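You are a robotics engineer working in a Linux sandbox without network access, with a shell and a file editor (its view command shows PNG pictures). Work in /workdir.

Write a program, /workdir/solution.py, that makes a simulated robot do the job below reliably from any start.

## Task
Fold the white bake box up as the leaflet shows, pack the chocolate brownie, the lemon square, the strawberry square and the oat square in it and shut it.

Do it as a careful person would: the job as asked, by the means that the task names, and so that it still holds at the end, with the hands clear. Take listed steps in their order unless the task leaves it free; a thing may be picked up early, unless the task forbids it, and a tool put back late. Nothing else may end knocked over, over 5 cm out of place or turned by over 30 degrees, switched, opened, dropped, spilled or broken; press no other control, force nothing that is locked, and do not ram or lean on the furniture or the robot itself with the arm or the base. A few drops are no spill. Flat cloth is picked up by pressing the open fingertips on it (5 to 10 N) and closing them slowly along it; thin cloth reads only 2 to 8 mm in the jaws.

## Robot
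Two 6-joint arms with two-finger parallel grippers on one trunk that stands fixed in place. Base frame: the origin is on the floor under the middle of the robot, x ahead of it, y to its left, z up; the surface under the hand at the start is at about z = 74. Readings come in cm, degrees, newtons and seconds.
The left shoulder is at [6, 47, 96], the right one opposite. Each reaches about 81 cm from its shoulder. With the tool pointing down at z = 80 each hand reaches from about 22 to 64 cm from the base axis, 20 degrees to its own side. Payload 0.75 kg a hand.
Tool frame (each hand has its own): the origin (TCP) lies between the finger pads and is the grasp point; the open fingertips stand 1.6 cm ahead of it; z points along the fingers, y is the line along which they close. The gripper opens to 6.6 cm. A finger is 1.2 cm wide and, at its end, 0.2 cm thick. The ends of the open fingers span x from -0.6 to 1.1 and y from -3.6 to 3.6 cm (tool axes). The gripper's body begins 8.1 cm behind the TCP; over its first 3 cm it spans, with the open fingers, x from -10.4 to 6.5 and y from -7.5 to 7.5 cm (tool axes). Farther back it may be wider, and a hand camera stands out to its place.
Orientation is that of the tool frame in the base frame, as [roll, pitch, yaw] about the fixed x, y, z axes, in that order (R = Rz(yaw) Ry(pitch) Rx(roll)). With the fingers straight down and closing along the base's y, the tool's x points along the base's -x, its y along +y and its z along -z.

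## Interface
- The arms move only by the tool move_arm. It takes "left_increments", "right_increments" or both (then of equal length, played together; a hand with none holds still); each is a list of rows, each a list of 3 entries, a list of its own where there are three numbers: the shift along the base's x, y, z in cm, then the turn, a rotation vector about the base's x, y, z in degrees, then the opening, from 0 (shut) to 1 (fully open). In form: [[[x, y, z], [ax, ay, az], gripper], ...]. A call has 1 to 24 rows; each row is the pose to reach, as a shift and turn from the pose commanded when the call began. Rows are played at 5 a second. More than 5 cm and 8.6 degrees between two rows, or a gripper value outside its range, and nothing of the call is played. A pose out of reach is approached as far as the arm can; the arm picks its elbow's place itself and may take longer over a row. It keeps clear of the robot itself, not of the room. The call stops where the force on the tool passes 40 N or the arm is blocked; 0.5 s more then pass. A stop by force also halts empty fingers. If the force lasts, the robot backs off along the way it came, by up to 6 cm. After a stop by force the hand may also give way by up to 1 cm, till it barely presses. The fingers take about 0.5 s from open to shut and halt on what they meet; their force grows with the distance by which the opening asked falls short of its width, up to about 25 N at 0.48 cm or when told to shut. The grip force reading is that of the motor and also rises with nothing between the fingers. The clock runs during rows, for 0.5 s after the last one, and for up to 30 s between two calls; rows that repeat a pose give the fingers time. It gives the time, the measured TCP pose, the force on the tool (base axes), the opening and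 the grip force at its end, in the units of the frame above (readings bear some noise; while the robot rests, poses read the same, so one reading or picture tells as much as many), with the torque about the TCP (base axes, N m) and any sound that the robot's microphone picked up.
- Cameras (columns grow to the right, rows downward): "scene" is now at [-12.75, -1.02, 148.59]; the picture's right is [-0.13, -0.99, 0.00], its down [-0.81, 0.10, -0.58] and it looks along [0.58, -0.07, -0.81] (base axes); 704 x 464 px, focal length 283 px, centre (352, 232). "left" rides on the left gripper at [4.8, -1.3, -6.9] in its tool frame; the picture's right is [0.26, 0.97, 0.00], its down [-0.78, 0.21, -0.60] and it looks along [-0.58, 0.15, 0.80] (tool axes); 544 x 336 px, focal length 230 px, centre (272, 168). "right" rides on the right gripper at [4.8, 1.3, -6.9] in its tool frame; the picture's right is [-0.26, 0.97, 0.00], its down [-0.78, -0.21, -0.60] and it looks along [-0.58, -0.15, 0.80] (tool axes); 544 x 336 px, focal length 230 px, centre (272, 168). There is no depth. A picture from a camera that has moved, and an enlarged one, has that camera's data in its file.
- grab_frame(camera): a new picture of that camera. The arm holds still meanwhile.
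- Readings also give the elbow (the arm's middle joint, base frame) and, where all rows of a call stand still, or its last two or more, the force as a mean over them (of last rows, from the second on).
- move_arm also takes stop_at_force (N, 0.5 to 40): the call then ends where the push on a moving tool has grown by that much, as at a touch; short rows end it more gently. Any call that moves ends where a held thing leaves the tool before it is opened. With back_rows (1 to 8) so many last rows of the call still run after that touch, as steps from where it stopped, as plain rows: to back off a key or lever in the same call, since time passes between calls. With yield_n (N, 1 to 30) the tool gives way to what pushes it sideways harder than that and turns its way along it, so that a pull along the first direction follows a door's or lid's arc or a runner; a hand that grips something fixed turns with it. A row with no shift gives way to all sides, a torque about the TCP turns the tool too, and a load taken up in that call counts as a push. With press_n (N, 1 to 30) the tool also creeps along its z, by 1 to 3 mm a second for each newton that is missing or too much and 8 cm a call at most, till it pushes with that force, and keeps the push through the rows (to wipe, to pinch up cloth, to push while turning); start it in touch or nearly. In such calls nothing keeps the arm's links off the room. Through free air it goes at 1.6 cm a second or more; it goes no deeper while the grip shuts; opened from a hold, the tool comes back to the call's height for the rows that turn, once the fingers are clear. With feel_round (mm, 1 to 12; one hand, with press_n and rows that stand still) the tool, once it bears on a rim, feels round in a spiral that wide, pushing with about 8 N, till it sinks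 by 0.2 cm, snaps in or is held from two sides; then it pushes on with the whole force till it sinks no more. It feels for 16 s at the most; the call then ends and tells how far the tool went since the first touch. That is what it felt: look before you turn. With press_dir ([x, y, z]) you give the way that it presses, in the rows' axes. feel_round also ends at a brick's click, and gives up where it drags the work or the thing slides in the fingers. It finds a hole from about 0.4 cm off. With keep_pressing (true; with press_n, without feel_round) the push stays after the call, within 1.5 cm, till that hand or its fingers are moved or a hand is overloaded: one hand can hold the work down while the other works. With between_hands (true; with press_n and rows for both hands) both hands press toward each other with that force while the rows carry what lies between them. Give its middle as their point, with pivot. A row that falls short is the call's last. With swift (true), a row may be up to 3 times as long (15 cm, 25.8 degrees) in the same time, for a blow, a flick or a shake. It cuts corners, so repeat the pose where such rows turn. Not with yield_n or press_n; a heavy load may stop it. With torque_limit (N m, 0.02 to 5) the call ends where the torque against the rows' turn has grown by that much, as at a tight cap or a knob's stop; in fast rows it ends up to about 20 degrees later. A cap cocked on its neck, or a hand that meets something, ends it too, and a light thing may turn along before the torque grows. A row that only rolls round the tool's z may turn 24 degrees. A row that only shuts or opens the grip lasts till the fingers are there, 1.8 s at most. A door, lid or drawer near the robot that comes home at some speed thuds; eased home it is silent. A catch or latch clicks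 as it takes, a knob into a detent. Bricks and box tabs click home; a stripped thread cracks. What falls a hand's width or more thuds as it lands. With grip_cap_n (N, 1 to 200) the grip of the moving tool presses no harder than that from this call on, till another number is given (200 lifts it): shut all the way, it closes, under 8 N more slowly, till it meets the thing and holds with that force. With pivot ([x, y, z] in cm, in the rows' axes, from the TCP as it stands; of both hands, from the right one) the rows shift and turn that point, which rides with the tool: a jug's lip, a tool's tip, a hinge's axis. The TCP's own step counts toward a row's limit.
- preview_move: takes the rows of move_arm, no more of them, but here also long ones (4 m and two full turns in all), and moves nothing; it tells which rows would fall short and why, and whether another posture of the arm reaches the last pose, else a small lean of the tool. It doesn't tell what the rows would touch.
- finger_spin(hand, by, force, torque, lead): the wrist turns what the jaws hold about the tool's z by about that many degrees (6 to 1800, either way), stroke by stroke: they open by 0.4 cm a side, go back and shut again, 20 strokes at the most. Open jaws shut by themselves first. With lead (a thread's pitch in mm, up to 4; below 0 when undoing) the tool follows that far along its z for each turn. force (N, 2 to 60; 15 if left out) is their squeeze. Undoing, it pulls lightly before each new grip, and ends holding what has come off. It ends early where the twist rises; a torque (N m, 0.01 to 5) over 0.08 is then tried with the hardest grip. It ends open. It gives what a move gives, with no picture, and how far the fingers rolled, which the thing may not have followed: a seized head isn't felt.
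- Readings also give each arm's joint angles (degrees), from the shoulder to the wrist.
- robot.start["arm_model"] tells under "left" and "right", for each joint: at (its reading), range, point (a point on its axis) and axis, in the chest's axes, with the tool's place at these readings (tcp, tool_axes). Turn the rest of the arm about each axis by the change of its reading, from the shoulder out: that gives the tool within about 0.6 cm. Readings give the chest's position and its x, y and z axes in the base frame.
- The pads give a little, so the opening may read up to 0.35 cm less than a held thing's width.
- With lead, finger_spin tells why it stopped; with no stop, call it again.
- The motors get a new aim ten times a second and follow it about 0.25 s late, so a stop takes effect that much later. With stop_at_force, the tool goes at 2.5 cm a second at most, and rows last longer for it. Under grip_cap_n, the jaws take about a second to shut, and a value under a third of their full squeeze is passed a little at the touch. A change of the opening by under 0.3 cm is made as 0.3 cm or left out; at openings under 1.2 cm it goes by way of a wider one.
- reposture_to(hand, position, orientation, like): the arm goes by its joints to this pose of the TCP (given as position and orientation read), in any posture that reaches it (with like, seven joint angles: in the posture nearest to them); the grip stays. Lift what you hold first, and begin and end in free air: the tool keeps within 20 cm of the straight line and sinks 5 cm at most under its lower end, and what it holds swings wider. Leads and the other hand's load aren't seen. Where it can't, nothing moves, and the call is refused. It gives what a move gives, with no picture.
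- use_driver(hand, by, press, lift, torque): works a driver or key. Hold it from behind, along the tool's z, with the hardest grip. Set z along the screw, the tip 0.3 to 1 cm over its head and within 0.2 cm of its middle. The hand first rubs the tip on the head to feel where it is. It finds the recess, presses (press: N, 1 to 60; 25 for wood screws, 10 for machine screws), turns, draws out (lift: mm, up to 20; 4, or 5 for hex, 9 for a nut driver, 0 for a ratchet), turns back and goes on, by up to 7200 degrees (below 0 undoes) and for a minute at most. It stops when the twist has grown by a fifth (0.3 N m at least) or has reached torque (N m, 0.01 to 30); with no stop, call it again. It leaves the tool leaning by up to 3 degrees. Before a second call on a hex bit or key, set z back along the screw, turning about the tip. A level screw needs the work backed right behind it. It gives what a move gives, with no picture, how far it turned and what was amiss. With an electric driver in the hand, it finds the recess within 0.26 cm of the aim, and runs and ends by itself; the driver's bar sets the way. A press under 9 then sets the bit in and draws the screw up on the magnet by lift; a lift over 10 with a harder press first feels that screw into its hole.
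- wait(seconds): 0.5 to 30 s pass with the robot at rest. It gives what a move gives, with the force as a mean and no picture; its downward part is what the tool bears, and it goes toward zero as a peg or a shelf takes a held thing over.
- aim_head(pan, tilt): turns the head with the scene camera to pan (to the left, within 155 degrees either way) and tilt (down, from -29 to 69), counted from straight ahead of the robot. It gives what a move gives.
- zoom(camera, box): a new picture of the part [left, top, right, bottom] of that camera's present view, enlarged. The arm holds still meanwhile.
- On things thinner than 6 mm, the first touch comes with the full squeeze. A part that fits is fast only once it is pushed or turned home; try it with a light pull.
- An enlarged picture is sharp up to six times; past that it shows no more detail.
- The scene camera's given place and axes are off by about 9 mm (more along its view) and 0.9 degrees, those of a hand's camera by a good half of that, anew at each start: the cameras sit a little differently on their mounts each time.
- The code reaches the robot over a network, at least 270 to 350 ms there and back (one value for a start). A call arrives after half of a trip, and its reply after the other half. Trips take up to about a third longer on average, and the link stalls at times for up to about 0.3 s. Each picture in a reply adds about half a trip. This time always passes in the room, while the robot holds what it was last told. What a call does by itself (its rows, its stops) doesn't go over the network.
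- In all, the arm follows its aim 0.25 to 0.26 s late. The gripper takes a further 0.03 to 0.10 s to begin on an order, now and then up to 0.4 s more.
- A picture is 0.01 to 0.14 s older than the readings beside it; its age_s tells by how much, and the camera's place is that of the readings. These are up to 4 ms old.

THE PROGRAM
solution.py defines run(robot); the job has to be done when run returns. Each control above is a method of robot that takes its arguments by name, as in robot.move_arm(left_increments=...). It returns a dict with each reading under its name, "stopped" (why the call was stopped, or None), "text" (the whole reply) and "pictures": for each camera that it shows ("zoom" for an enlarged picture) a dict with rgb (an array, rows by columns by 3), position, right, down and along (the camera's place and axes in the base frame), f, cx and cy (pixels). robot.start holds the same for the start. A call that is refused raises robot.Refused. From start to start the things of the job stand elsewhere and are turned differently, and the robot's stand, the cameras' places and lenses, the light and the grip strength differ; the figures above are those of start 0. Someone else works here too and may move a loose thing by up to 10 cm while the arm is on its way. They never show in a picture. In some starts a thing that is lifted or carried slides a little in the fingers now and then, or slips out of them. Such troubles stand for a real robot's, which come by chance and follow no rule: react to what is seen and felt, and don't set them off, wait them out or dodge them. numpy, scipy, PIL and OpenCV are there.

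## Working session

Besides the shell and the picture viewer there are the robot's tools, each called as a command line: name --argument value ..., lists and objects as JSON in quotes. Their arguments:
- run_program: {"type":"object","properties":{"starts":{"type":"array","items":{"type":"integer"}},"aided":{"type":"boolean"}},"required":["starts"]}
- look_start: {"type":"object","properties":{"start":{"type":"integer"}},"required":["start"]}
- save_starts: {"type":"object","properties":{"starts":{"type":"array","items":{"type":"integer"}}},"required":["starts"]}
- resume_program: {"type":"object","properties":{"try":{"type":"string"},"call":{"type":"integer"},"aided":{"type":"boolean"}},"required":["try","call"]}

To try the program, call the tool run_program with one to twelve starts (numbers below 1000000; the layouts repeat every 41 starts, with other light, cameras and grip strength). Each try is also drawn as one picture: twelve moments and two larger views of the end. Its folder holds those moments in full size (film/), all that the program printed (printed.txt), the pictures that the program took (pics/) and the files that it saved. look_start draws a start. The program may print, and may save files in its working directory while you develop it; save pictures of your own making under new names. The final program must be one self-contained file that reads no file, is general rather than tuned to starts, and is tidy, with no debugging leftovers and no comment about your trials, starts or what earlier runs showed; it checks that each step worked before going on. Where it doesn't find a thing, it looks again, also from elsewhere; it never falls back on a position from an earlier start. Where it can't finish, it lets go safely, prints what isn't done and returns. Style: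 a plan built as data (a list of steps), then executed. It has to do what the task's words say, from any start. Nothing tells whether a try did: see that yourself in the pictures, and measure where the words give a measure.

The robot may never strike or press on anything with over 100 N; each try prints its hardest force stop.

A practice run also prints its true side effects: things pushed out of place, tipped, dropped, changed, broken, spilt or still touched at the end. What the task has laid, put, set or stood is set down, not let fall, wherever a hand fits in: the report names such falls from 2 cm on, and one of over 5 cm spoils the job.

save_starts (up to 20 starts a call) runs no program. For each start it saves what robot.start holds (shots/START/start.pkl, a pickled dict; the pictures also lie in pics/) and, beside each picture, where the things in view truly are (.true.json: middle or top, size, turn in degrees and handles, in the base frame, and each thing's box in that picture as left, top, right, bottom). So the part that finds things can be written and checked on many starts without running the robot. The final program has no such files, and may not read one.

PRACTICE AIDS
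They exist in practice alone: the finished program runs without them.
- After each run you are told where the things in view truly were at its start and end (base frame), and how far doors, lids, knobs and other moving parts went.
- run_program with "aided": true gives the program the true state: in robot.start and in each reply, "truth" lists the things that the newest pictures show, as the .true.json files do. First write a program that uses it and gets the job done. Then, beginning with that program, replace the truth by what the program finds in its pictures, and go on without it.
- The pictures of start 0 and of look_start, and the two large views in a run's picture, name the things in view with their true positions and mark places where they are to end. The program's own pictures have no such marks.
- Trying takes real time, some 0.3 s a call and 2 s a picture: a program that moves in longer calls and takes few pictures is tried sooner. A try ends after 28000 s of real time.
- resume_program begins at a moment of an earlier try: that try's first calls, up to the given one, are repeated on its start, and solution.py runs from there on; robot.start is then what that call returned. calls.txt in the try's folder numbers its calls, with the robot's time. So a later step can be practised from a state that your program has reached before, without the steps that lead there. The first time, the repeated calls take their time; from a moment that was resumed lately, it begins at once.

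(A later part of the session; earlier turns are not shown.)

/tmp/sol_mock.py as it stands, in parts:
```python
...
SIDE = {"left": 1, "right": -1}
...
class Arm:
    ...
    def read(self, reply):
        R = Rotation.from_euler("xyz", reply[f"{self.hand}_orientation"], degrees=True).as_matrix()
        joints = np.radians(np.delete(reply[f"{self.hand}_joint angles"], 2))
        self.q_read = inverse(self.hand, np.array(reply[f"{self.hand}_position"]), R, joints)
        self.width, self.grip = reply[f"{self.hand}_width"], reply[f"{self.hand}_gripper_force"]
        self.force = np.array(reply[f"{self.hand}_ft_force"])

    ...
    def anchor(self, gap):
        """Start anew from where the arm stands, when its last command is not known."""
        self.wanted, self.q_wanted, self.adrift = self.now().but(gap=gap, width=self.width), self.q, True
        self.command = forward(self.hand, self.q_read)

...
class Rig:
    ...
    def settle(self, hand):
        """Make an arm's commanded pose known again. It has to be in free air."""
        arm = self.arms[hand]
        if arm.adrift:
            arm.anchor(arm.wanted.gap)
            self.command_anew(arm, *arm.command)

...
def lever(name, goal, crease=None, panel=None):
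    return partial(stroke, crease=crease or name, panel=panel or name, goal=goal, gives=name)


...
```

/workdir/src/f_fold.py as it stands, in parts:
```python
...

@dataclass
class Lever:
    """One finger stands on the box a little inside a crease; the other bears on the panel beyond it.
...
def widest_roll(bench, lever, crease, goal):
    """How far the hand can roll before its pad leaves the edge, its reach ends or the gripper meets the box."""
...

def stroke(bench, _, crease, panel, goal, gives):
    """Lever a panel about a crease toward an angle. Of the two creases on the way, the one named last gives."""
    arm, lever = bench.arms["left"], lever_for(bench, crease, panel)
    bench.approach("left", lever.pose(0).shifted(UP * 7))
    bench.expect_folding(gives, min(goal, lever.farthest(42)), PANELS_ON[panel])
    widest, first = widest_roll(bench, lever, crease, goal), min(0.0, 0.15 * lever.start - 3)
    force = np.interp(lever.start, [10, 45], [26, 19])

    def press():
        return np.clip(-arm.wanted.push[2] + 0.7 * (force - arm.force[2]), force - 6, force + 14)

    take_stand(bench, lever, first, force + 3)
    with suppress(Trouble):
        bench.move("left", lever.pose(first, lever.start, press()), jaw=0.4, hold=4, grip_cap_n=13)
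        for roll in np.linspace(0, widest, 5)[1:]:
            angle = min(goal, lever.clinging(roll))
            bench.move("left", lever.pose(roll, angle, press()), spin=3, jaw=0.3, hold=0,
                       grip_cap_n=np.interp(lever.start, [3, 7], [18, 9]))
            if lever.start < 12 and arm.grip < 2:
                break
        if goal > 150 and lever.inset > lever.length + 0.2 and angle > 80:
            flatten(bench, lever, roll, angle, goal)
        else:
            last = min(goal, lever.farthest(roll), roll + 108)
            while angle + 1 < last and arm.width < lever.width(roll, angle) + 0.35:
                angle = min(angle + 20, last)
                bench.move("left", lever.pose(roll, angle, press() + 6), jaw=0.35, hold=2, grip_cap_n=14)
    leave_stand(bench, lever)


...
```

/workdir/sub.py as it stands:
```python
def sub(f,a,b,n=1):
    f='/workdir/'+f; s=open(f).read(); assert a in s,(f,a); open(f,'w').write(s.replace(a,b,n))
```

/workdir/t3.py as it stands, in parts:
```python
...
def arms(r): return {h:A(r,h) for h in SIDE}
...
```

```bash
cd /workdir && awk '/^# == 15/{f=1} /^# == 17/{f=0} f{print}' runs/107_start25/detail.txt | grep -E 'take_stand|stroke|see|!!' | sed -n 44,175p | cut -c1-130
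```

```text
685 take_stand L -6.0,23.4,1.0 e -0.3,0.2,-0.0 w6.60 g0 F-1,0,2 box -0.6,0.5,0.5 
687 take_stand L -5.7,23.4,0.4 e -0.1,0.1,0.2 w6.56 g0 F-3,0,31 box -0.4,0.5,0.5 
688 stroke L -5.9,23.4,0.5 e -0.1,0.0,0.2 w5.98 g11 F-4,-1,28 box -0.6,0.5,0.5 
689 stroke L -7.1,23.4,0.5 e 0.1,0.1,-0.1 w2.99 g0 F2,1,12 box -1.1,0.6,1.5 
#   694 see 0.93 at 41.2,14.9,4 box -0.6,0.5,0.8
#   702 see 0.93 at 40.5,14.8,4 box -0.5,0.5,0.5
706 take_stand L -6.1,23.4,0.9 e -0.5,0.2,-0.1 w6.60 g0 F-3,0,2 box -0.5,0.5,0.5 
708 take_stand L -5.8,23.3,0.5 e -0.1,0.0,0.2 w6.54 g0 F1,-1,24 box -0.5,0.5,0.5 
709 stroke L -5.9,23.3,0.5 e -0.2,0.0,0.2 w6.05 g11 F-4,1,27 box -0.6,0.5,0.5 
710 stroke L -7.2,23.3,0.5 e 0.1,0.1,-0.1 w2.87 g1 F4,0,12 box -1.2,0.6,1.5 
#   715 see 0.93  box -0.5,0.5,0.1
#   723 see 0.93  box -0.6,0.5,0.5
727 take_stand L -6.0,23.4,1.0 e -0.3,0.2,-0.1 w6.60 g0 F-2,1,3 box -0.6,0.5,0.5 
730 take_stand L -5.4,23.0,0.5 e 0.2,-0.2,0.2 w6.53 g0 F2,-2,23 box -0.6,0.5,0.5 
731 stroke L -5.8,23.0,0.5 e -0.2,-0.0,0.2 w6.05 g11 F-7,1,28 box -0.6,0.5,0.5 
732 stroke L -7.1,23.1,0.5 e 0.1,0.0,-0.2 w2.75 g1 F1,1,10 box -1.1,0.6,1.5 
#   737 see 0.93 at 41.3,14.8,4 box -0.5,0.5,0.2
#   745 see 0.93 at 40.6,14.8,4 box -0.6,0.5,0.4
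749 take_stand L -6.0,23.5,1.0 e -0.3,0.3,-0.1 w6.60 g0 F-2,0,2 box -0.6,0.5,0.4 
751 take_stand L -5.7,23.3,0.5 e -0.1,0.1,0.2 w6.58 g0 F1,1,29 box -0.6,0.6,0.4 
752 stroke L -5.9,23.3,0.5 e -0.1,0.0,0.2 w6.10 g14 F-7,-1,31 box -0.7,0.5,0.4 
753 stroke L -7.0,23.4,0.5 e 0.0,0.1,-0.1 w3.30 g1 F2,-2,9 box -1.2,0.7,1.4 
#   758 see 0.93 at 41.3,15.0,4 box -0.6,0.5,0.7
#   766 see 0.93 at 40.5,14.8,4 box -0.5,0.5,0.2
770 take_stand L -6.1,23.6,0.9 e -0.4,0.4,-0.2 w6.56 g0 F-3,3,2 box -0.5,0.5,0.2 
772 take_stand L -5.8,23.3,0.5 e -0.1,0.1,0.2 w6.53 g0 F1,1,27 box -0.5,0.5,0.2 
773 stroke L -6.0,23.3,0.5 e -0.2,-0.0,0.2 w6.02 g14 F-5,-3,26 box -0.7,0.5,0.2 
774 stroke L -7.0,23.4,0.5 e 0.0,0.1,-0.1 w3.49 g0 F2,-1,13 box -1.1,0.6,1.2 
#   779 see 0.93 at 41.2,14.9,4 box -0.6,0.5,0.6
#   787 see 0.93 at 40.4,14.8,4 box -0.5,0.5,0.1
791 take_stand L -6.0,23.5,1.0 e -0.3,0.3,-0.1 w6.54 g0 F-1,0,3 box -0.5,0.5,0.1 
793 take_stand L -5.8,23.3,0.5 e -0.1,0.1,0.2 w6.54 g0 F-2,1,27 box -0.5,0.5,0.1 
794 stroke L -5.8,23.3,0.5 e -0.1,-0.0,0.2 w6.07 g11 F-4,-2,22 box -0.6,0.5,0.1 
795 stroke L -6.9,23.4,0.5 e 0.2,0.1,-0.1 w3.32 g1 F3,1,14 box -1.1,0.6,1.1 
#   800 see 0.93  box -0.5,0.5,0.7
#   808 see 0.93 at 40.5,14.9,4 box -0.5,0.5,0.5
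812 take_stand L -6.0,23.5,1.0 e -0.3,0.3,-0.1 w6.58 g0 F-2,2,2 box -0.5,0.5,0.5 
814 take_stand L -5.8,23.3,0.5 e -0.1,0.1,0.2 w6.54 g0 F1,-1,30 box -0.5,0.5,0.5 
#   !! 815 stopped in row 4 (left hand): the force on the tool passed its limit at 50 N (the readings are from after the 
815 stroke L -9.0,23.3,0.3 e 0.0,0.0,0.0 w6.07 g2 F-1,-1,5 box -0.7,0.5,0.5 
#   822 see 0.93  box -0.5,0.5,0.5
826 take_stand L -6.2,23.6,0.9 e -0.4,0.4,-0.1 w6.39 g0 F-2,-0,2 box -0.5,0.5,0.5 
829 take_stand L -5.7,23.2,0.5 e 0.1,-0.0,0.2 w6.36 g0 F2,-0,22 box -0.5,0.5,0.5 
830 stroke L -5.8,23.2,0.5 e -0.1,0.0,0.2 w6.15 g11 F-4,1,28 box -0.6,0.5,0.5 
831 stroke L -5.8,23.1,0.5 e -0.1,-0.0,0.1 w6.02 g15 F-5,-0,23 box -0.6,0.5,0.5 llw=20
832 stroke L -6.4,23.1,0.5 e -0.4,-0.1,0.0 w5.25 g10 F-9,-0,26 box -0.6,0.5,0.5 llw=34
833 stroke L -7.3,23.2,0.5 e -0.8,-0.0,-0.4 w3.77 g13 F-14,-0,25 box -0.2,0.5,-0.5 llw=35
834 stroke L -7.0,23.2,0.5 e -0.1,0.0,-1.1 w1.90 g0 F-7,-0,8 box 0.1,0.5,-0.5 llw=13
#   839 see 0.95 at 41.6,14.7,1 box -0.6,0.5,0.9 llw=13
843 take_stand L -6.1,23.4,1.0 e -0.5,0.2,-0.1 w6.60 g0 F-2,0,2 box -0.6,0.5,0.9 
845 take_stand L -5.7,23.3,0.5 e -0.1,0.1,0.2 w6.56 g0 F-2,-1,30 box -0.5,0.4,0.9 
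846 stroke L -5.8,23.3,0.5 e -0.1,0.0,0.2 w5.87 g11 F-2,-0,23 box -0.6,0.4,0.9 
847 stroke L -5.8,23.3,0.5 e -0.0,0.0,0.1 w5.71 g8 F-3,0,22 box -0.6,0.4,0.9 llw=30
848 stroke L -5.8,23.2,0.5 e 0.0,-0.0,0.1 w5.44 g8 F-4,2,25 box -0.6,0.4,0.9 llw=46
849 stroke L -5.8,23.2,0.5 e -0.0,-0.0,0.0 w5.12 g7 F-7,1,28 box -0.6,0.4,0.9 llw=61
850 stroke L -5.8,23.2,0.6 e 0.0,-0.0,0.0 w4.66 g7 F-8,1,29 box -0.6,0.4,0.9 llw=76
#   855 see 0.94  box -0.5,0.5,-0.0 llw=38
859 take_stand L -5.3,23.6,0.9 e -0.4,0.4,-0.2 w6.60 g0 F-3,1,2 box -0.5,0.5,-0.0 
861 take_stand L -4.9,23.2,0.5 e -0.0,0.0,0.2 w6.60 g0 F-1,1,20 box -0.5,0.5,-0.0 
862 stroke L -5.3,23.3,0.5 e 0.2,0.0,0.2 w5.03 g6 F3,-0,14 box -0.8,0.5,1.0 llw=53
863 stroke L -5.3,23.2,0.5 e 0.1,0.0,0.0 w4.44 g4 F0,-1,16 box -0.8,0.5,1.0 llw=72
864 stroke L -5.3,23.2,0.5 e -0.3,0.0,0.1 w4.86 g0 F-10,-0,29 box -0.8,0.5,1.0 llw=75 rbe=90
865 stroke L -5.3,23.2,0.5 e -0.4,-0.0,0.1 w4.78 g0 F-12,1,28 box -0.8,0.5,1.0 llw=83
866 stroke L -5.2,23.2,0.5 e -0.3,-0.0,0.0 w4.23 g0 F-11,1,22 box -0.8,0.5,1.0 llw=98
867 stroke L -5.3,23.2,0.5 e -0.3,0.0,0.0 w2.98 g0 F-12,1,29 box -0.8,0.5,1.0 llw=116
868 stroke L -5.5,23.3,0.5 e -0.4,0.0,-0.0 w1.70 g0 F-16,1,31 box -0.8,0.5,-0.0 llw=131
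869 stroke L -5.5,23.3,0.5 e -0.4,0.0,-0.0 w1.34 g0 F-14,1,29 box -0.8,0.5,-0.0 llw=141
#   874 see 0.94 at 41.8,14.6,0 box -0.5,0.5,0.8 llw=78
#   882 see 0.94 at 40.0,14.9,1 box -0.6,0.5,0.4
886 take_stand L -3.8,23.6,1.0 e -0.6,0.3,-0.1 w6.56 g0 F-3,1,3 box -0.6,0.5,0.4 
888 take_stand L -2.9,23.2,0.5 e 0.3,0.0,0.2 w6.60 g1 F1,0,17 box -0.6,0.5,0.4 
889 stroke L -3.1,23.2,0.5 e -0.2,0.0,0.2 w5.98 g0 F-6,1,23 box -0.7,0.5,0.4 
890 stroke L -3.0,23.2,0.5 e -0.1,0.0,0.2 w6.22 g0 F-3,-1,17 box -0.7,0.5,0.4 
891 stroke L -3.0,23.2,0.5 e -0.1,0.0,0.1 w6.46 g0 F-4,-0,19 box -0.7,0.5,0.4 llw=79
892 stroke L -3.0,23.2,0.5 e -0.1,0.0,0.1 w6.39 g0 F-6,-0,20 box -0.7,0.5,0.4 llw=85
893 stroke L -3.0,23.2,0.5 e -0.1,-0.0,0.1 w6.34 g0 F-7,1,21 box -0.7,0.5,0.4 llw=90
#   900 see 0.94  box -0.5,0.5,0.4 llw=97
904 take_stand L 5.5,23.2,1.0 e -0.1,0.0,-0.1 w6.60 g0 F2,-1,1 box -0.5,0.5,0.4 
905 take_stand L 5.8,23.3,0.5 e 0.0,0.1,0.3 w6.34 g0 F-10,2,33 box -0.5,0.5,0.4 
906 stroke L 6.2,23.3,0.5 e 0.3,0.0,0.3 w5.64 g11 F3,1,22 box -0.4,0.5,0.4 
907 stroke L 6.2,23.3,0.5 e 0.2,0.0,0.2 w5.59 g15 F5,-1,20 box -0.4,0.5,0.4 rlw=10
908 stroke L 6.3,23.3,0.5 e 0.0,0.0,0.1 w5.03 g0 F1,-0,25 box -0.4,0.5,0.4 rlw=0
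#   913 see 0.94  box -0.6,0.5,1.0
917 take_stand L 5.5,23.2,1.0 e -0.1,0.1,-0.1 w6.60 g0 F-0,0,1 box -0.6,0.5,1.0 
918 take_stand L 5.7,23.3,0.6 e -0.1,0.1,0.3 w6.38 g0 F-9,3,31 box -0.6,0.5,1.0 
919 stroke L 6.2,23.3,0.5 e 0.2,0.0,0.3 w5.63 g11 F2,-1,24 box -0.5,0.5,-0.0 
920 stroke L 6.2,23.3,0.5 e 0.2,0.0,0.2 w5.58 g15 F3,-1,22 box -0.5,0.5,-0.0 rlw=10
921 stroke L 6.3,23.3,0.5 e -0.1,0.0,0.0 w4.45 g0 F-2,-0,25 box -0.4,0.5,-0.0 rlw=0
#   926 see 0.93  box -0.5,0.5,0.5
930 take_stand L 5.6,23.3,1.0 e -0.0,0.1,-0.1 w6.60 g0 F1,-1,1 box -0.5,0.5,0.5 
931 take_stand L 5.8,23.3,0.5 e 0.1,0.1,0.3 w6.38 g0 F-10,3,31 box -0.5,0.5,0.5 
932 stroke L 6.2,23.3,0.5 e 0.2,0.0,0.3 w5.66 g14 F2,-0,25 box -0.4,0.5,0.5 
933 stroke L 6.2,23.3,0.5 e 0.2,0.0,0.2 w5.61 g16 F3,0,22 box -0.4,0.5,0.5 rlw=10
934 stroke L 6.3,23.3,0.5 e -0.0,0.0,0.1 w5.03 g0 F2,0,23 box -0.3,0.5,0.5 rlw=0
#   939 see 0.93  box -0.6,0.5,0.2
943 take_stand L 5.6,23.2,1.0 e -0.1,-0.0,-0.1 w6.60 g0 F2,1,2 box -0.6,0.5,0.2 
944 take_stand L 5.8,23.2,0.5 e 0.1,0.0,0.3 w6.38 g0 F-8,2,31 box -0.6,0.5,0.2 
945 stroke L 6.2,23.2,0.5 e 0.2,0.0,0.2 w5.64 g14 F1,1,26 box -0.4,0.5,0.2 
946 stroke L 6.2,23.2,0.5 e 0.2,-0.0,0.2 w5.59 g16 F5,0,20 box -0.4,0.5,0.2 rlw=10
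947 stroke L 6.3,23.2,0.5 e -0.2,0.0,0.1 w4.47 g0 F-2,-0,24 box -0.4,0.5,0.2 rlw=0
#   952 see 0.93  box -0.6,0.5,0.7
956 take_stand L 5.6,23.2,1.0 e -0.1,0.0,-0.1 w6.60 g0 F2,-0,0 box -0.6,0.5,0.7 
957 take_stand L 5.8,23.2,0.5 e 0.0,0.0,0.3 w6.38 g0 F-7,4,31 box -0.6,0.5,0.7 
958 stroke L 6.2,23.2,0.5 e 0.2,0.0,0.3 w5.70 g11 F1,1,25 box -0.4,0.5,0.7 
959 stroke L 6.2,23.2,0.5 e 0.2,0.0,0.2 w5.64 g16 F4,-1,20 box -0.4,0.5,0.7 rlw=10
960 stroke L 6.3,23.2,0.5 e -0.2,0.0,0.1 w4.52 g1 F-2,1,26 box -0.4,0.5,0.7 rlw=0
#   965 see 0.93  box -0.6,0.5,0.4
969 take_stand L 5.6,23.2,1.0 e -0.1,-0.0,-0.1 w6.56 g0 F2,-1,2 box -0.6,0.5,0.4 
970 take_stand L 5.8,23.2,0.5 e 0.0,0.0,0.3 w6.36 g0 F-9,3,32 box -0.6,0.5,0.4 
971 stroke L 6.2,23.2,0.5 e 0.2,0.0,0.2 w5.70 g11 F1,1,26 box -0.4,0.5,0.4 
972 stroke L 6.2,23.2,0.5 e 0.2,-0.0,0.2 w5.64 g15 F3,-0,21 box -0.4,0.5,0.4 rlw=10
973 stroke L 6.3,23.2,0.5 e -0.1,0.0,0.1 w4.69 g1 F-6,1,27 box -0.3,0.5,0.4 rlw=0
#   978 see 0.93  box -0.5,0.5,0.1
982 take_stand L 5.6,23.2,1.0 e -0.1,0.0,-0.1 w6.60 g0 F2,-1,1 box -0.5,0.5,0.1 
983 take_stand L 5.8,23.2,0.6 e 0.0,0.1,0.3 w6.39 g0 F-9,3,28 box -0.5,0.5,0.1 
984 stroke L 6.3,23.3,0.5 e 0.3,0.0,0.2 w5.61 g14 F1,2,28 box -0.4,0.5,0.1 
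985 stroke L 6.2,23.2,0.5 e 0.3,0.0,0.2 w5.58 g15 F3,0,21 box -0.4,0.5,0.1 rlw=10
986 stroke L 6.4,23.3,0.5 e -0.1,0.0,0.1 w4.51 g1 F-4,0,25 box -0.3,0.5,0.1 rlw=0
#   991 see 0.92  box -0.5,0.5,0.6
995 take_stand L 5.5,23.3,1.0 e -0.1,0.1,-0.1 w6.60 g0 F1,0,2 box -0.5,0.5,0.6 
996 take_stand L 5.8,23.3,0.6 e -0.0,0.1,0.3 w6.39 g0 F-8,2,28 box -0.5,0.5,0.6 
997 stroke L 6.2,23.3,0.5 e 0.2,0.0,0.3 w5.70 g11 F0,1,28 box -0.4,0.5,0.6 
998 stroke L 6.2,23.2,0.5 e 0.2,0.0,0.2 w5.64 g15 F3,0,21 box -0.4,0.5,0.6 rlw=10
999 stroke L 6.9,23.2,0.5 e -0.5,-0.0,-0.1 w2.82 g3 F-7,-1,26 box -0.0,0.5,-0.4 rlw=0
1000 stroke L 6.9,23.2,0.5 e -0.4,-0.0,-0.2 w2.75 g2 F-4,-1,23 box -0.0,0.5,-0.4 
#   1005 see 0.92  box -0.5,0.4,0.1
1009 take_stand L 5.7,23.2,1.1 e 0.0,0.0,-0.0 w6.54 g0 F0,-0,2 box -0.5,0.4,0.1 
1010 take_stand L 5.9,23.2,0.5 e 0.1,-0.0,0.2 w6.36 g0 F-8,3,30 box -0.5,0.4,0.1 
1011 stroke L 6.3,23.2,0.5 e 0.2,0.0,0.2 w5.59 g14 F1,-1,24 box -0.4,0.5,0.1 
1012 stroke L 6.3,23.2,0.5 e 0.2,0.0,0.2 w5.54 g16 F3,1,22 box -0.4,0.5,0.1 rlw=10
1013 stroke L 6.7,23.2,0.5 e -0.4,0.0,-0.0 w3.43 g2 F-7,0,22 box -0.1,0.5,0.1 rlw=0
1014 stroke L 7.1,23.2,0.5 e -0.3,0.0,-0.2 w2.72 g0 F-2,-1,22 box 0.1,0.5,0.1 
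```

```bash
cd /workdir && for s in 20 21 22 23 24 26 27; do echo "-- $s"; awk '/^# == 15/{f=1} /^# == 17/{f=0} f{print}' runs/107_start$s/detail.txt | awk '/^# ==/{print; n=0} /take_stand/{t=$0} /stroke/{if(n==0)print t; if(n<3)print; n++}' | cut -c1-100; done
```

```text
-- 20
# == 15 turn the left lid wing in call 545 t1296
559 take_stand L -5.8,23.3,0.2 e -0.0,0.1,-0.1 w6.46 g0 F5,0,16 box 0.5,0.1,-0.2 
560 stroke L -6.4,23.3,0.1 e -0.4,-0.0,-0.2 w5.66 g12 F-2,-2,20 box 0.4,0.1,0.8 
561 stroke L -6.6,23.4,0.1 e -0.5,0.0,-0.3 w5.31 g16 F-4,1,24 box 0.4,0.1,0.8 llw=18
562 stroke L -7.0,23.4,0.2 e -0.7,0.0,-0.3 w4.80 g14 F-10,1,28 box 0.4,0.1,0.8 llw=31
# == 16 turn the right lid wing in call 621 t1451
626 take_stand L 5.6,23.3,0.0 e -0.1,0.1,-0.3 w6.53 g0 F-4,1,21 box 0.5,0.1,0.5 
627 stroke L 5.8,23.3,0.0 e 0.1,-0.0,-0.3 w6.05 g11 F3,-0,21 box 0.6,0.1,0.5 
628 stroke L 5.8,23.3,0.0 e 0.1,-0.0,-0.3 w5.98 g17 F6,-2,20 box 0.6,0.1,0.5 rlw=12
629 stroke L 6.2,23.3,0.0 e -0.4,0.0,-0.5 w4.10 g0 F-0,-1,20 box 0.4,0.1,0.5 rlw=4
-- 21
# == 15 turn the left lid wing in call 558 t1327
571 take_stand L -5.8,23.3,0.4 e -0.1,0.1,0.1 w6.53 g0 F1,-2,23 box -0.4,0.0,0.3 
572 stroke L -9.2,23.3,0.2 e 0.0,0.0,0.0 w5.84 g0 F0,0,5 box -0.5,0.0,0.3 
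586 stroke L -6.2,23.3,0.3 e -0.3,-0.0,0.1 w5.82 g12 F-4,-1,26 box -0.6,0.0,0.4 
587 stroke L -6.2,23.3,0.4 e -0.2,-0.0,0.0 w5.71 g16 F-3,0,23 box -0.6,0.0,0.4 llw=19
# == 16 turn the right lid wing in call 647 t1509
652 take_stand L 5.7,23.2,0.3 e -0.0,-0.0,0.0 w6.50 g0 F-4,1,27 box -0.4,0.0,-0.5 
653 stroke L 5.8,23.2,0.3 e 0.1,0.0,0.0 w6.09 g12 F1,0,26 box -0.3,0.0,-0.5 
654 stroke L 5.8,23.2,0.4 e 0.1,-0.0,0.0 w6.03 g15 F4,-0,20 box -0.3,0.0,-0.5 rlw=12
655 stroke L 5.8,23.2,0.4 e 0.1,0.0,0.0 w5.97 g16 F6,-0,22 box -0.3,0.0,-0.5 rlw=19
-- 22
# == 15 turn the left lid wing in call 506 t1248
520 take_stand L -5.9,23.4,0.3 e -0.3,0.2,0.1 w6.58 g0 F-3,1,21 box 0.0,0.1,0.3 
521 stroke L -6.1,23.4,0.3 e -0.1,0.0,0.0 w5.77 g12 F3,-4,20 box -0.1,0.1,0.3 
522 stroke L -6.2,23.4,0.3 e -0.1,0.1,-0.0 w5.51 g16 F-4,2,27 box -0.1,0.1,0.3 llw=18
523 stroke L -6.4,23.4,0.4 e -0.2,0.0,-0.1 w5.13 g12 F-7,1,27 box -0.1,0.1,0.3 llw=32
# == 16 turn the right lid wing in call 588 t1420
593 take_stand L 5.6,23.2,0.4 e -0.1,0.0,0.1 w6.44 g0 F-11,1,26 box -0.0,0.2,-0.1 
594 stroke L 6.1,23.2,0.3 e 0.3,0.0,0.1 w5.86 g11 F2,-2,26 box 0.1,0.2,-0.1 
595 stroke L 6.1,23.2,0.3 e 0.2,-0.0,0.0 w5.80 g16 F8,-1,18 box 0.1,0.2,-0.1 rlw=12
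596 stroke L 6.0,23.2,0.4 e 0.2,0.0,0.0 w5.74 g16 F6,-1,22 box 0.1,0.2,-0.1 rlw=19
-- 23
# == 15 turn the left lid wing in call 530 t1267
543 take_stand L -6.0,23.4,0.2 e -0.3,0.2,-0.1 w6.50 g0 F2,-2,16 box -0.1,0.0,-0.1 
544 stroke L -6.4,23.4,0.2 e -0.3,0.0,-0.1 w5.54 g12 F3,-4,19 box -0.3,0.0,-0.1 
545 stroke L -6.6,23.4,0.2 e -0.3,0.0,-0.2 w5.21 g16 F-4,-0,21 box -0.3,0.0,-0.1 llw=18
546 stroke L -6.8,23.5,0.2 e -0.4,0.1,-0.2 w4.91 g17 F-9,1,27 box -0.3,0.0,-0.1 llw=31
# == 16 turn the right lid wing in call 606 t1427
611 take_stand L 5.8,23.4,0.2 e 0.1,0.2,-0.1 w6.45 g0 F-3,1,27 box -0.1,-0.1,-0.4 
612 stroke L 5.9,23.4,0.2 e 0.1,0.0,-0.1 w5.99 g13 F-1,-0,21 box 0.0,-0.1,-0.4 
613 stroke L 5.9,23.4,0.2 e 0.1,0.0,-0.1 w5.92 g16 F4,-1,20 box 0.0,-0.1,-0.4 rlw=12
614 stroke L 5.9,23.4,0.2 e 0.1,0.0,-0.2 w5.87 g16 F8,-3,19 box 0.0,-0.1,-0.4 rlw=19
-- 24
# == 15 turn the left lid wing in call 478 t1152
493 take_stand L -5.8,23.2,0.2 e -0.1,-0.0,-0.1 w6.53 g0 F4,-1,15 box -0.6,0.2,-0.3 
494 stroke L -6.3,23.2,0.1 e -0.3,0.0,-0.1 w5.59 g12 F-1,-1,19 box -0.7,0.2,0.7 
495 stroke L -6.3,23.2,0.2 e -0.3,0.0,-0.2 w5.46 g16 F-5,1,23 box -0.7,0.2,0.7 llw=18
496 stroke L -6.4,23.2,0.2 e -0.4,0.0,-0.3 w5.20 g13 F-7,1,26 box -0.7,0.2,0.7 llw=32
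# == 16 turn the right lid wing in call 555 t1331
560 take_stand L 5.6,23.1,0.1 e -0.1,-0.1,-0.2 w6.55 g0 F-3,-0,22 box -0.6,0.1,-0.1 
561 stroke L 5.7,23.1,0.1 e 0.1,0.0,-0.2 w6.14 g12 F3,-0,22 box -0.5,0.1,-0.1 
562 stroke L 5.7,23.1,0.1 e 0.0,0.0,-0.2 w6.06 g16 F7,-2,18 box -0.5,0.1,-0.1 rlw=13
563 stroke L 5.7,23.1,0.1 e 0.0,0.0,-0.2 w6.01 g16 F8,-2,19 box -0.5,0.1,-0.1 rlw=20
-- 26
# == 15 turn the left lid wing in call 516 t1267
530 take_stand L -5.6,23.2,0.4 e 0.1,0.0,0.1 w6.57 g0 F-2,-0,39 box -0.4,0.1,-0.3 
531 stroke L -6.8,23.2,0.4 e 0.3,-0.0,0.2 w3.16 g0 F-1,0,-1 box 0.2,-0.1,-3.3 
532 stroke L -7.4,23.3,0.6 e -0.2,0.0,-0.0 w2.81 g0 F-4,2,2 box 0.2,-0.1,-3.3 
546 stroke L -6.0,23.4,0.3 e -0.2,0.0,0.1 w5.87 g13 F-3,-3,24 box -0.5,0.2,0.1 
# == 16 turn the right lid wing in call 609 t1466
616 take_stand L 6.0,23.2,0.3 e 0.3,0.0,0.1 w6.54 g0 F-10,-0,22 box -0.5,0.1,0.1 
617 stroke L 6.2,23.3,0.3 e 0.2,0.0,0.0 w5.82 g13 F1,-0,28 box -0.3,0.1,0.1 
618 stroke L 6.2,23.2,0.4 e 0.2,0.0,0.0 w5.77 g16 F3,-1,23 box -0.3,0.1,0.1 rlw=11
619 stroke L 6.2,23.3,0.4 e 0.2,0.0,0.0 w5.71 g16 F5,-1,23 box -0.3,0.1,0.1 rlw=19
-- 27
# == 15 turn the left lid wing in call 640 t1485
653 take_stand L -5.8,23.3,0.3 e -0.1,0.1,0.0 w6.49 g0 F1,1,30 box -0.3,0.4,0.3 
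654 stroke L -6.1,23.3,0.3 e -0.2,-0.0,0.0 w5.85 g11 F1,-3,20 box -0.4,0.4,0.3 
655 stroke L -6.3,23.3,0.3 e -0.2,-0.0,-0.0 w5.44 g15 F-5,-2,21 box -0.4,0.4,0.3 llw=19
656 stroke L -6.5,23.3,0.4 e -0.4,-0.0,-0.1 w5.13 g12 F-9,0,26 box -0.4,0.4,0.3 llw=32
# == 16 turn the right lid wing in call 714 t1659
719 take_stand L 5.8,23.3,0.4 e 0.0,0.1,0.1 w6.39 g0 F-10,3,26 box -0.3,0.4,0.1 
720 stroke L 6.2,23.3,0.3 e 0.3,0.0,0.1 w5.71 g10 F1,-0,27 box -0.2,0.4,0.1 
721 stroke L 6.2,23.3,0.3 e 0.3,0.0,-0.0 w5.64 g15 F4,-1,21 box -0.2,0.4,0.1 rlw=11
722 stroke L 6.2,23.3,0.4 e 0.2,0.0,0.0 w5.61 g16 F5,-1,23 box -0.2,0.4,0.1 rlw=18
```

```bash
cd /workdir && cat exp49.py.txt; echo -----; cat src/dev.py; echo; cat mk.sh
```

```text
RESUME=('101_start49',18); STOP=19
_restore=restore
def restore(B,path):
    _restore(B,path); B.holding=None
    for a in B.arms.values(): a.read(B.rig.robot.start); a.anchor(6.6)
    for h in SIDE: B.rig.settle(h)
-----
import pickle, builtins, os, time, traceback
np.set_printoptions(precision=2,suppress=True,linewidth=170)
MOCK=os.getcwd()=='/tmp/mock'
_log=open('log.txt','w'); _det=open('detail.txt','w')
def det(*a): builtins.print(*a,file=_det,flush=True)
def log(*a): builtins.print(*a,file=_log,flush=True); det('#',*a)
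def print(*a): builtins.print(*a); log('PRINT',*a)
class Spy:
    def __init__(s,robot,n=0): s.r=robot; s.n=n; s.start=robot.start; s.Refused=robot.Refused; s.truth={}; s.age={}; s.note(robot.start)
    def note(s,r):
        for t in r.get('truth',[]): k=t['name'].replace('white bake box','').strip() or 'box'; s.truth[k]=t; s.age[k]=s.n
    def __getattr__(s,k):
        def f(**a):
            r=getattr(s.r,k)(**a); s.n+=k!='preview_move'; s.note(r)
            ex=[l for l in r['text'].split('\n') if not l.startswith(('time','left_','right_','chest','head','left joints','right joints','stops so far'))]
            if ex and k not in('grab_frame','zoom'): (det if 'held thing' in ex[0] and len(ex)==1 else log)('  !!',s.n,' '.join(ex)[:110])
            return r
        return f
AB=lambda k:''.join(w[0] for w in k.split()) if k!='lid' else k
def tangles(B): return {k:t['now'] for k,t in B.rig.robot.truth.items() if 'now' in t}
def boxerr(B):
    b=B.rig.robot.truth.get('box')
    return ' box %s%s'%(','.join('%.1f'%x for x in np.r_[b['centre'][:2],b['yaw']]-B.sight.place),' z%.1f t%d'%(b['centre'][2],b['tilt']) if b['tilt'] or b['centre'][2]>74.25 else '') if b else ''
def state(B,tag,hands):
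    s=''
    for h in hands:
        a=B.arms[h]; n=a.now(a.wanted.side); RB=B.axes()
        f=lambda v,p:','.join('%.*f'%(p,x) for x in v); s+=' %s %s e %s w%.2f g%.0f F%s'%(h[0].upper(),f((n.tip-B.at(0,0))@RB,1),f((n.tcp-a.wanted.tcp)@RB,1),a.width,a.grip,f(a.force@RB,0))
    now={AB(k):round(v) for k,v in tangles(B).items()}; old=DEV.get('old',{}); DEV['old']=now
    det(B.rig.robot.n,tag+s+boxerr(B),' '.join('%s=%d'%(k,v) for k,v in now.items() if v!=old.get(k,0)))
DEV={}
def save(B,name):
    r=B.rig.robot
    D=dict(B={k:v for k,v in vars(B).items() if k not in('rig','sight','arms','overview','cakes','holding')},holding=B.holding and B.holding.__name__,cakes={k:vars(c) for k,c in B.cakes.items()},sight=vars(B.sight),arms={h:{k:(vars(v) if k=='wanted' else v) for k,v in vars(a).items() if k!='sight'} for h,a in B.arms.items()},overview=vars(B.overview),n=r.n,truth=r.truth)
    os.makedirs('ck',exist_ok=True); pickle.dump(D,open('ck/%s.pkl'%name,'wb'))
def restore(B,path):
    D=pickle.load(open('/workdir/runs/'+path+'.pkl','rb')); vars(B).update(D['B']); vars(B.sight).update(D['sight'])
    B.holding=D['holding'] and globals()[D['holding']]; B.cakes={k:Cake(**c) for k,c in D['cakes'].items()}
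    for h,a in D['arms'].items(): vars(B.arms[h]).update(a); B.arms[h].wanted=Pose(**a['wanted'])
    B.overview=Shot.__new__(Shot); vars(B.overview).update(D['overview']); B.rig.robot.n=D['n']; B.rig.robot.truth={**D['truth'],**B.rig.robot.truth}
def keep(B,shot,tag,x,P):
    if MOCK: return
    os.makedirs('keep',exist_ok=True)
    d={k:v for k,v in vars(shot).items() if k not in('card','blocked','rgb')}; d['png']=cv2.imencode('.png',shot.rgb)[1]
    pickle.dump(dict(shot=d,x=x,P=P,after=B.sight.x.copy(),truth=dict(B.rig.robot.truth),white=B.white),open('keep/%04d_%s.pkl'%(B.rig.robot.n,tag),'wb'))
def patch(cls,name):
    def deco(f):
        old=getattr(cls,name); setattr(cls,name,lambda *a,**k:f(old,*a,**k))
    return deco
@patch(Rig,'move')
def _(old,s,paths,**k):
    import sys; fr=sys._getframe(2)
    while fr.f_code.co_name in('move','<lambda>','_'): fr=fr.f_back
    try: return old(s,paths,**k)
    finally: state(DEV['B'],fr.f_code.co_name,SIDE if fr.f_code.co_name in('roll_front','press_tabs_home') else paths)
@patch(Sight,'see')
def _(old,S,shot):
    if 'B' not in DEV: return old(S,shot)
    B=DEV['B']; x,P=S.x.copy(),S.P.copy(); doubt=S.doubtful; ok=old(S,shot); keep(B,shot,shot.hand or 'see',x,P)
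    if shot.hand: det('see',shot.hand,ok); return ok
    T=tangles(B); r=B.rig.robot; out=[]
    for k,name in enumerate(PANELS):
        t=T.get(name); fresh=t is not None and r.age.get(name,-9)>=r.n-1; e=S.folds[k]
        if doubt[k] and abs(e-DEV.get(name,0))>1.5 or abs(e-DEV.get(name,0))>3 or fresh and abs(t-e)>3: out.append('%s=%.0f'%(AB(name),e)+('(%.0f%s)'%(t,'' if fresh else '?') if t is not None and abs(t-e)>2 else '')); DEV[name]=e
    log(' ',r.n,'see %.2f'%(S.agreement(shot,S.x) if not MOCK else 1) if ok else 'SEE FAILED',('at %.1f,%.1f,%.0f'%tuple(S.place) if np.abs(S.place-DEV.get('at',0)).max()>.6 else '')+boxerr(B),*out); DEV['at']=S.place
    return ok
@patch(Bench,'find_cakes')
def _(old,B):
    try: old(B)
    finally:
        keep(B,B.overview,'cakes',B.sight.x.copy(),B.sight.P.copy()); T=B.rig.robot.truth
        log('  cakes',' '.join('%s %.1f,%.1f,%.0f f%.2f'%(k[:3],*(B.within(c.middle)[:2] if in_tray(B,c) else c.middle[:2]),c.yaw,c.fit)+(' (%.1f,%.1f)'%tuple((T[k]['centre']-c.middle)[:2]) if k in T else '') for k,c in B.cakes.items()),'slate',B.slate,'edge',B.near_edge)
_perform=perform
def perform(B,step):
    k=DEV['k']=DEV.get('k',-1)+1
    if k==0:
        B.rig.robot=Spy(B.rig.robot); DEV['B']=B; DEV['t']=time.time()
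        if RESUME: restore(B,'%s/ck/%02d'%RESUME)
    if RESUME and k<RESUME[1]: return
    if k>=STOP: raise SystemExit
    if B.overview: save(B,'%02d'%k)
    log('== %d %s call %d t%d'%(k,step.name,B.rig.robot.n,time.time()-DEV['t']))
    _perform(B,step)
_run=run
def run(robot):
    try: _run(robot)
    except SystemExit: save(DEV['B'],'%02d'%DEV['k']); log('== stop',DEV['k'],'call',DEV['B'].rig.robot.n)
    except Exception:
        log('CRASH',' | '.join(l.strip()[-100:] for l in traceback.format_exc().split('\n') if 'File' in l or not l.startswith(' '))[-600:])
        if MOCK: raise
    log('end call',DEV['B'].rig.robot.n,'t%d'%(time.time()-DEV['t']))
RESUME=None; STOP=99

#!/bin/bash
cd /workdir; cat src/[a-z]_*.py src/dev.py ${1:-exp.py} > solution.py; python3 -m py_compile solution.py
```

```bash
cd /workdir && ls runs/107_start25 | head -40; sed -n 535,545p runs/107_start25/calls.txt | cut -c1-160
```

```text
calls.txt
ck
detail.txt
film
film.png
keep
log.txt
pics
printed.txt
solution.py
535 1366.5 s move_arm
536 1366.8 s zoom
537 1369.3 s move_arm
538 1372.8 s move_arm
539 1375.0 s move_arm
540 1380.7 s move_arm
541 1381.0 s zoom
542 1387.2 s move_arm
543 1389.0 s move_arm
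544 1389.4 s zoom
545 1392.1 s move_arm
```

```bash
cd /workdir && cat > e.py <<'EOF'
from sub import sub
sub('src/f_fold.py','''def stroke(bench, _, crease, panel, goal, gives):''','''def stroke(bench, attempt, crease, panel, goal, gives):''')
sub('src/f_fold.py','''    widest, first = widest_roll(bench, lever, crease, goal), min(0.0, 0.15 * lever.start - 3)
''','''    dip, pinch = FIRST_LIFTS[attempt % len(FIRST_LIFTS) * (lever.start < 4)]
    widest, first = widest_roll(bench, lever, crease, goal), min(0.0, 0.15 * lever.start - dip)
''')
sub('src/f_fold.py','''[3, 7], [18, 9]))''','''[3, 7], [pinch, 9]))''')
sub('src/f_fold.py','''@dataclass
class Lever:''','''# Ways to take a flat panel by its edge, tried in turn: how far the free finger dips (degrees), and the pinch (N).
FIRST_LIFTS = [(3, 18)]


@dataclass
class Lever:''')
EOF
cp -r src old/src_107; python e.py
cat > exp.py <<'EOF'
RESUME=('107_start25',15); STOP=17
_restore=restore
def restore(B,path):
    _restore(B,path); B.holding=None
    for a in B.arms.values(): a.read(B.rig.robot.start); a.anchor(6.6)
    for h in SIDE: B.rig.settle(h)
FIRST_LIFTS=[(6,18),(6,18),(3,24),(3,24),(3,12),(6,12),(6,24),(9,18)]
_mp=make_plan
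def make_plan():
    P=_mp()
    for s in P[15:17]: s.aim=s.least=8; s.tries=9
    P[15].least=-5
    return P
EOF
./mk.sh; grep -n "^CARD\|^FULL_GAP" src/*.py
```

```text
src/a_base.py:95:FULL_GAP = 6.6
src/b_box.py:7:CARD = 0.3
```

resume_program --try "107_start25" --call 533 --aided true

```text
start 25: the program ran to its end; ended at 1743 s after 157 calls; force stops 4, the hardest at 43 N; side effects: none; picture: runs/108_start25/film.png
truly, at the start (base frame, cm): white bake box middle [38.4, 15.9, 74.1], turned 21.0 degrees; chocolate brownie middle [55.7, -14.7, 76.2], turned 138.0 degrees; white bake box inside top [38.4, 16.0, 74.3], turned 21.0 degrees; lemon square middle [50.4, -21.1, 76.2], turned 131.0 degrees; strawberry square middle [44.1, -26.3, 76.2], turned 137.0 degrees; oat square middle [38.8, -32.7, 76.2], turned 133.0 degrees; white bake box left front ear middle [32.6, 1.5, 74.1], turned to -0.0 degrees (shut 90.0, open 0.0); white bake box front wall middle [42.5, 5.5, 74.1], turned to -0.0 degrees (shut 90.0, open 0.0); white bake box wall top middle [43.5, 2.9, 74.1], turned to -0.0 degrees (shut 90.0, open 0.0); white bake box inner wall middle [44.5, 0.3, 74.1], turned to -0.0 degrees (shut 90.0, open 0.0); white bake box left side middle [28.5, 12.0, 74.1], turned to 0.0 degrees (shut 90.0, open 0.0); white bake box right front ear middle [52.4, 9.2, 74.1], turned to -0.0 degrees (shut 90.0, open 0.0); white bake box right side middle [48.3, 19.7, 74.1], turned to -0.0 degrees (shut 90.0, open 0.0); slate board middle [47.2, -23.7, 74.6], turned 135.0 degrees; white bake box left back ear middle [24.5, 22.3, 74.1], turned to 0.0 degrees (shut 90.0, open 0.0); white bake box back wall middle [34.4, 26.2, 74.1],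 turned to -0.0 degrees (shut 90.0, open 0.0)
truly, at the end (base frame, cm): white bake box middle [37.9, 15.1, 74.2], turned 4.0 degrees; chocolate brownie middle [55.7, -14.7, 76.2], turned 138.0 degrees; white bake box inside top [37.8, 15.2, 74.3], turned 4.0 degrees; lemon square middle [50.4, -21.1, 76.2], turned 131.0 degrees; strawberry square middle [44.1, -26.3, 76.2], turned 137.0 degrees; oat square middle [38.8, -32.7, 76.2], turned 133.0 degrees; white bake box lid flap middle [35.5, 46.8, 74.2], turned to 0.1 degrees (shut 90.0, open 0.0); white bake box left lid wing middle [26.9, 36.3, 75.1], turned to 30.3 degrees (shut 90.0, open 0.0); white bake box lid middle [36.2, 36.7, 74.1], turned to 0.0 degrees (shut 90.0, open 0.0); white bake box right lid wing middle [45.8, 37.8, 74.5], turned to 10.6 degrees (shut 90.0, open 0.0); white bake box left back ear middle [31.8, 22.9, 76.7], turned to 90.1 degrees (shut 90.0, open 0.0)
truly, parts that move: white bake box left front ear turns from 90 (shut) to 0 (open) degrees: -0 at the start, -12.5 to 157.3 on the way, 89.6 at the end; white bake box front wall turns from 90 (shut) to 0 (open) degrees: -0 at the start, -2.1 to 90.9 on the way, 89.5 at the end; white bake box wall top turns from 90 (shut) to 0 (open) degrees: -0 at the start, -0.1 to 81.2 on the way, 79.9 at the end; white bake box inner wall turns from 90 (shut) to 0 (open) degrees: -0 at the start, -0 to 148.8 on the way, 99.2 at the end; white bake box left side turns from 90 (shut) to 0 (open) degrees: 0 at the start, 0 to 142.3 on the way, 88.7 at the end; white bake box right front ear turns from 90 (shut) to 0 (open) degrees: -0 at the start, -15.5 to 158.8 on the way, 89.6 at the end; white bake box right side turns from 90 (shut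) to 0 (open) degrees: -0 at the start, -0 to 144 on the way, 88.7 at the end; white bake box left back ear turns from 90 (shut) to 0 (open) degrees: 0 at the start, -12.8 to 170.9 on the way, 90.1 at the end
turn the left lid wing in: a move ended early (stopped in row 7 (left hand): the force on the tool passed its limit at 42 N (the readings are from after the stop); the commanded pose is now the measured one)
turn the left lid wing in: a move ended early (stopped in row 7 (left hand): the force on the tool passed its limit at 41 N (the readings are from after the stop); the commanded pose is now the measured one)
turn the right lid wing in: a move ended early (stopped in row 7 (left hand): the force on the tool passed its limit at 43 N (the readings are from after the stop); the commanded pose is now the measured one)
```

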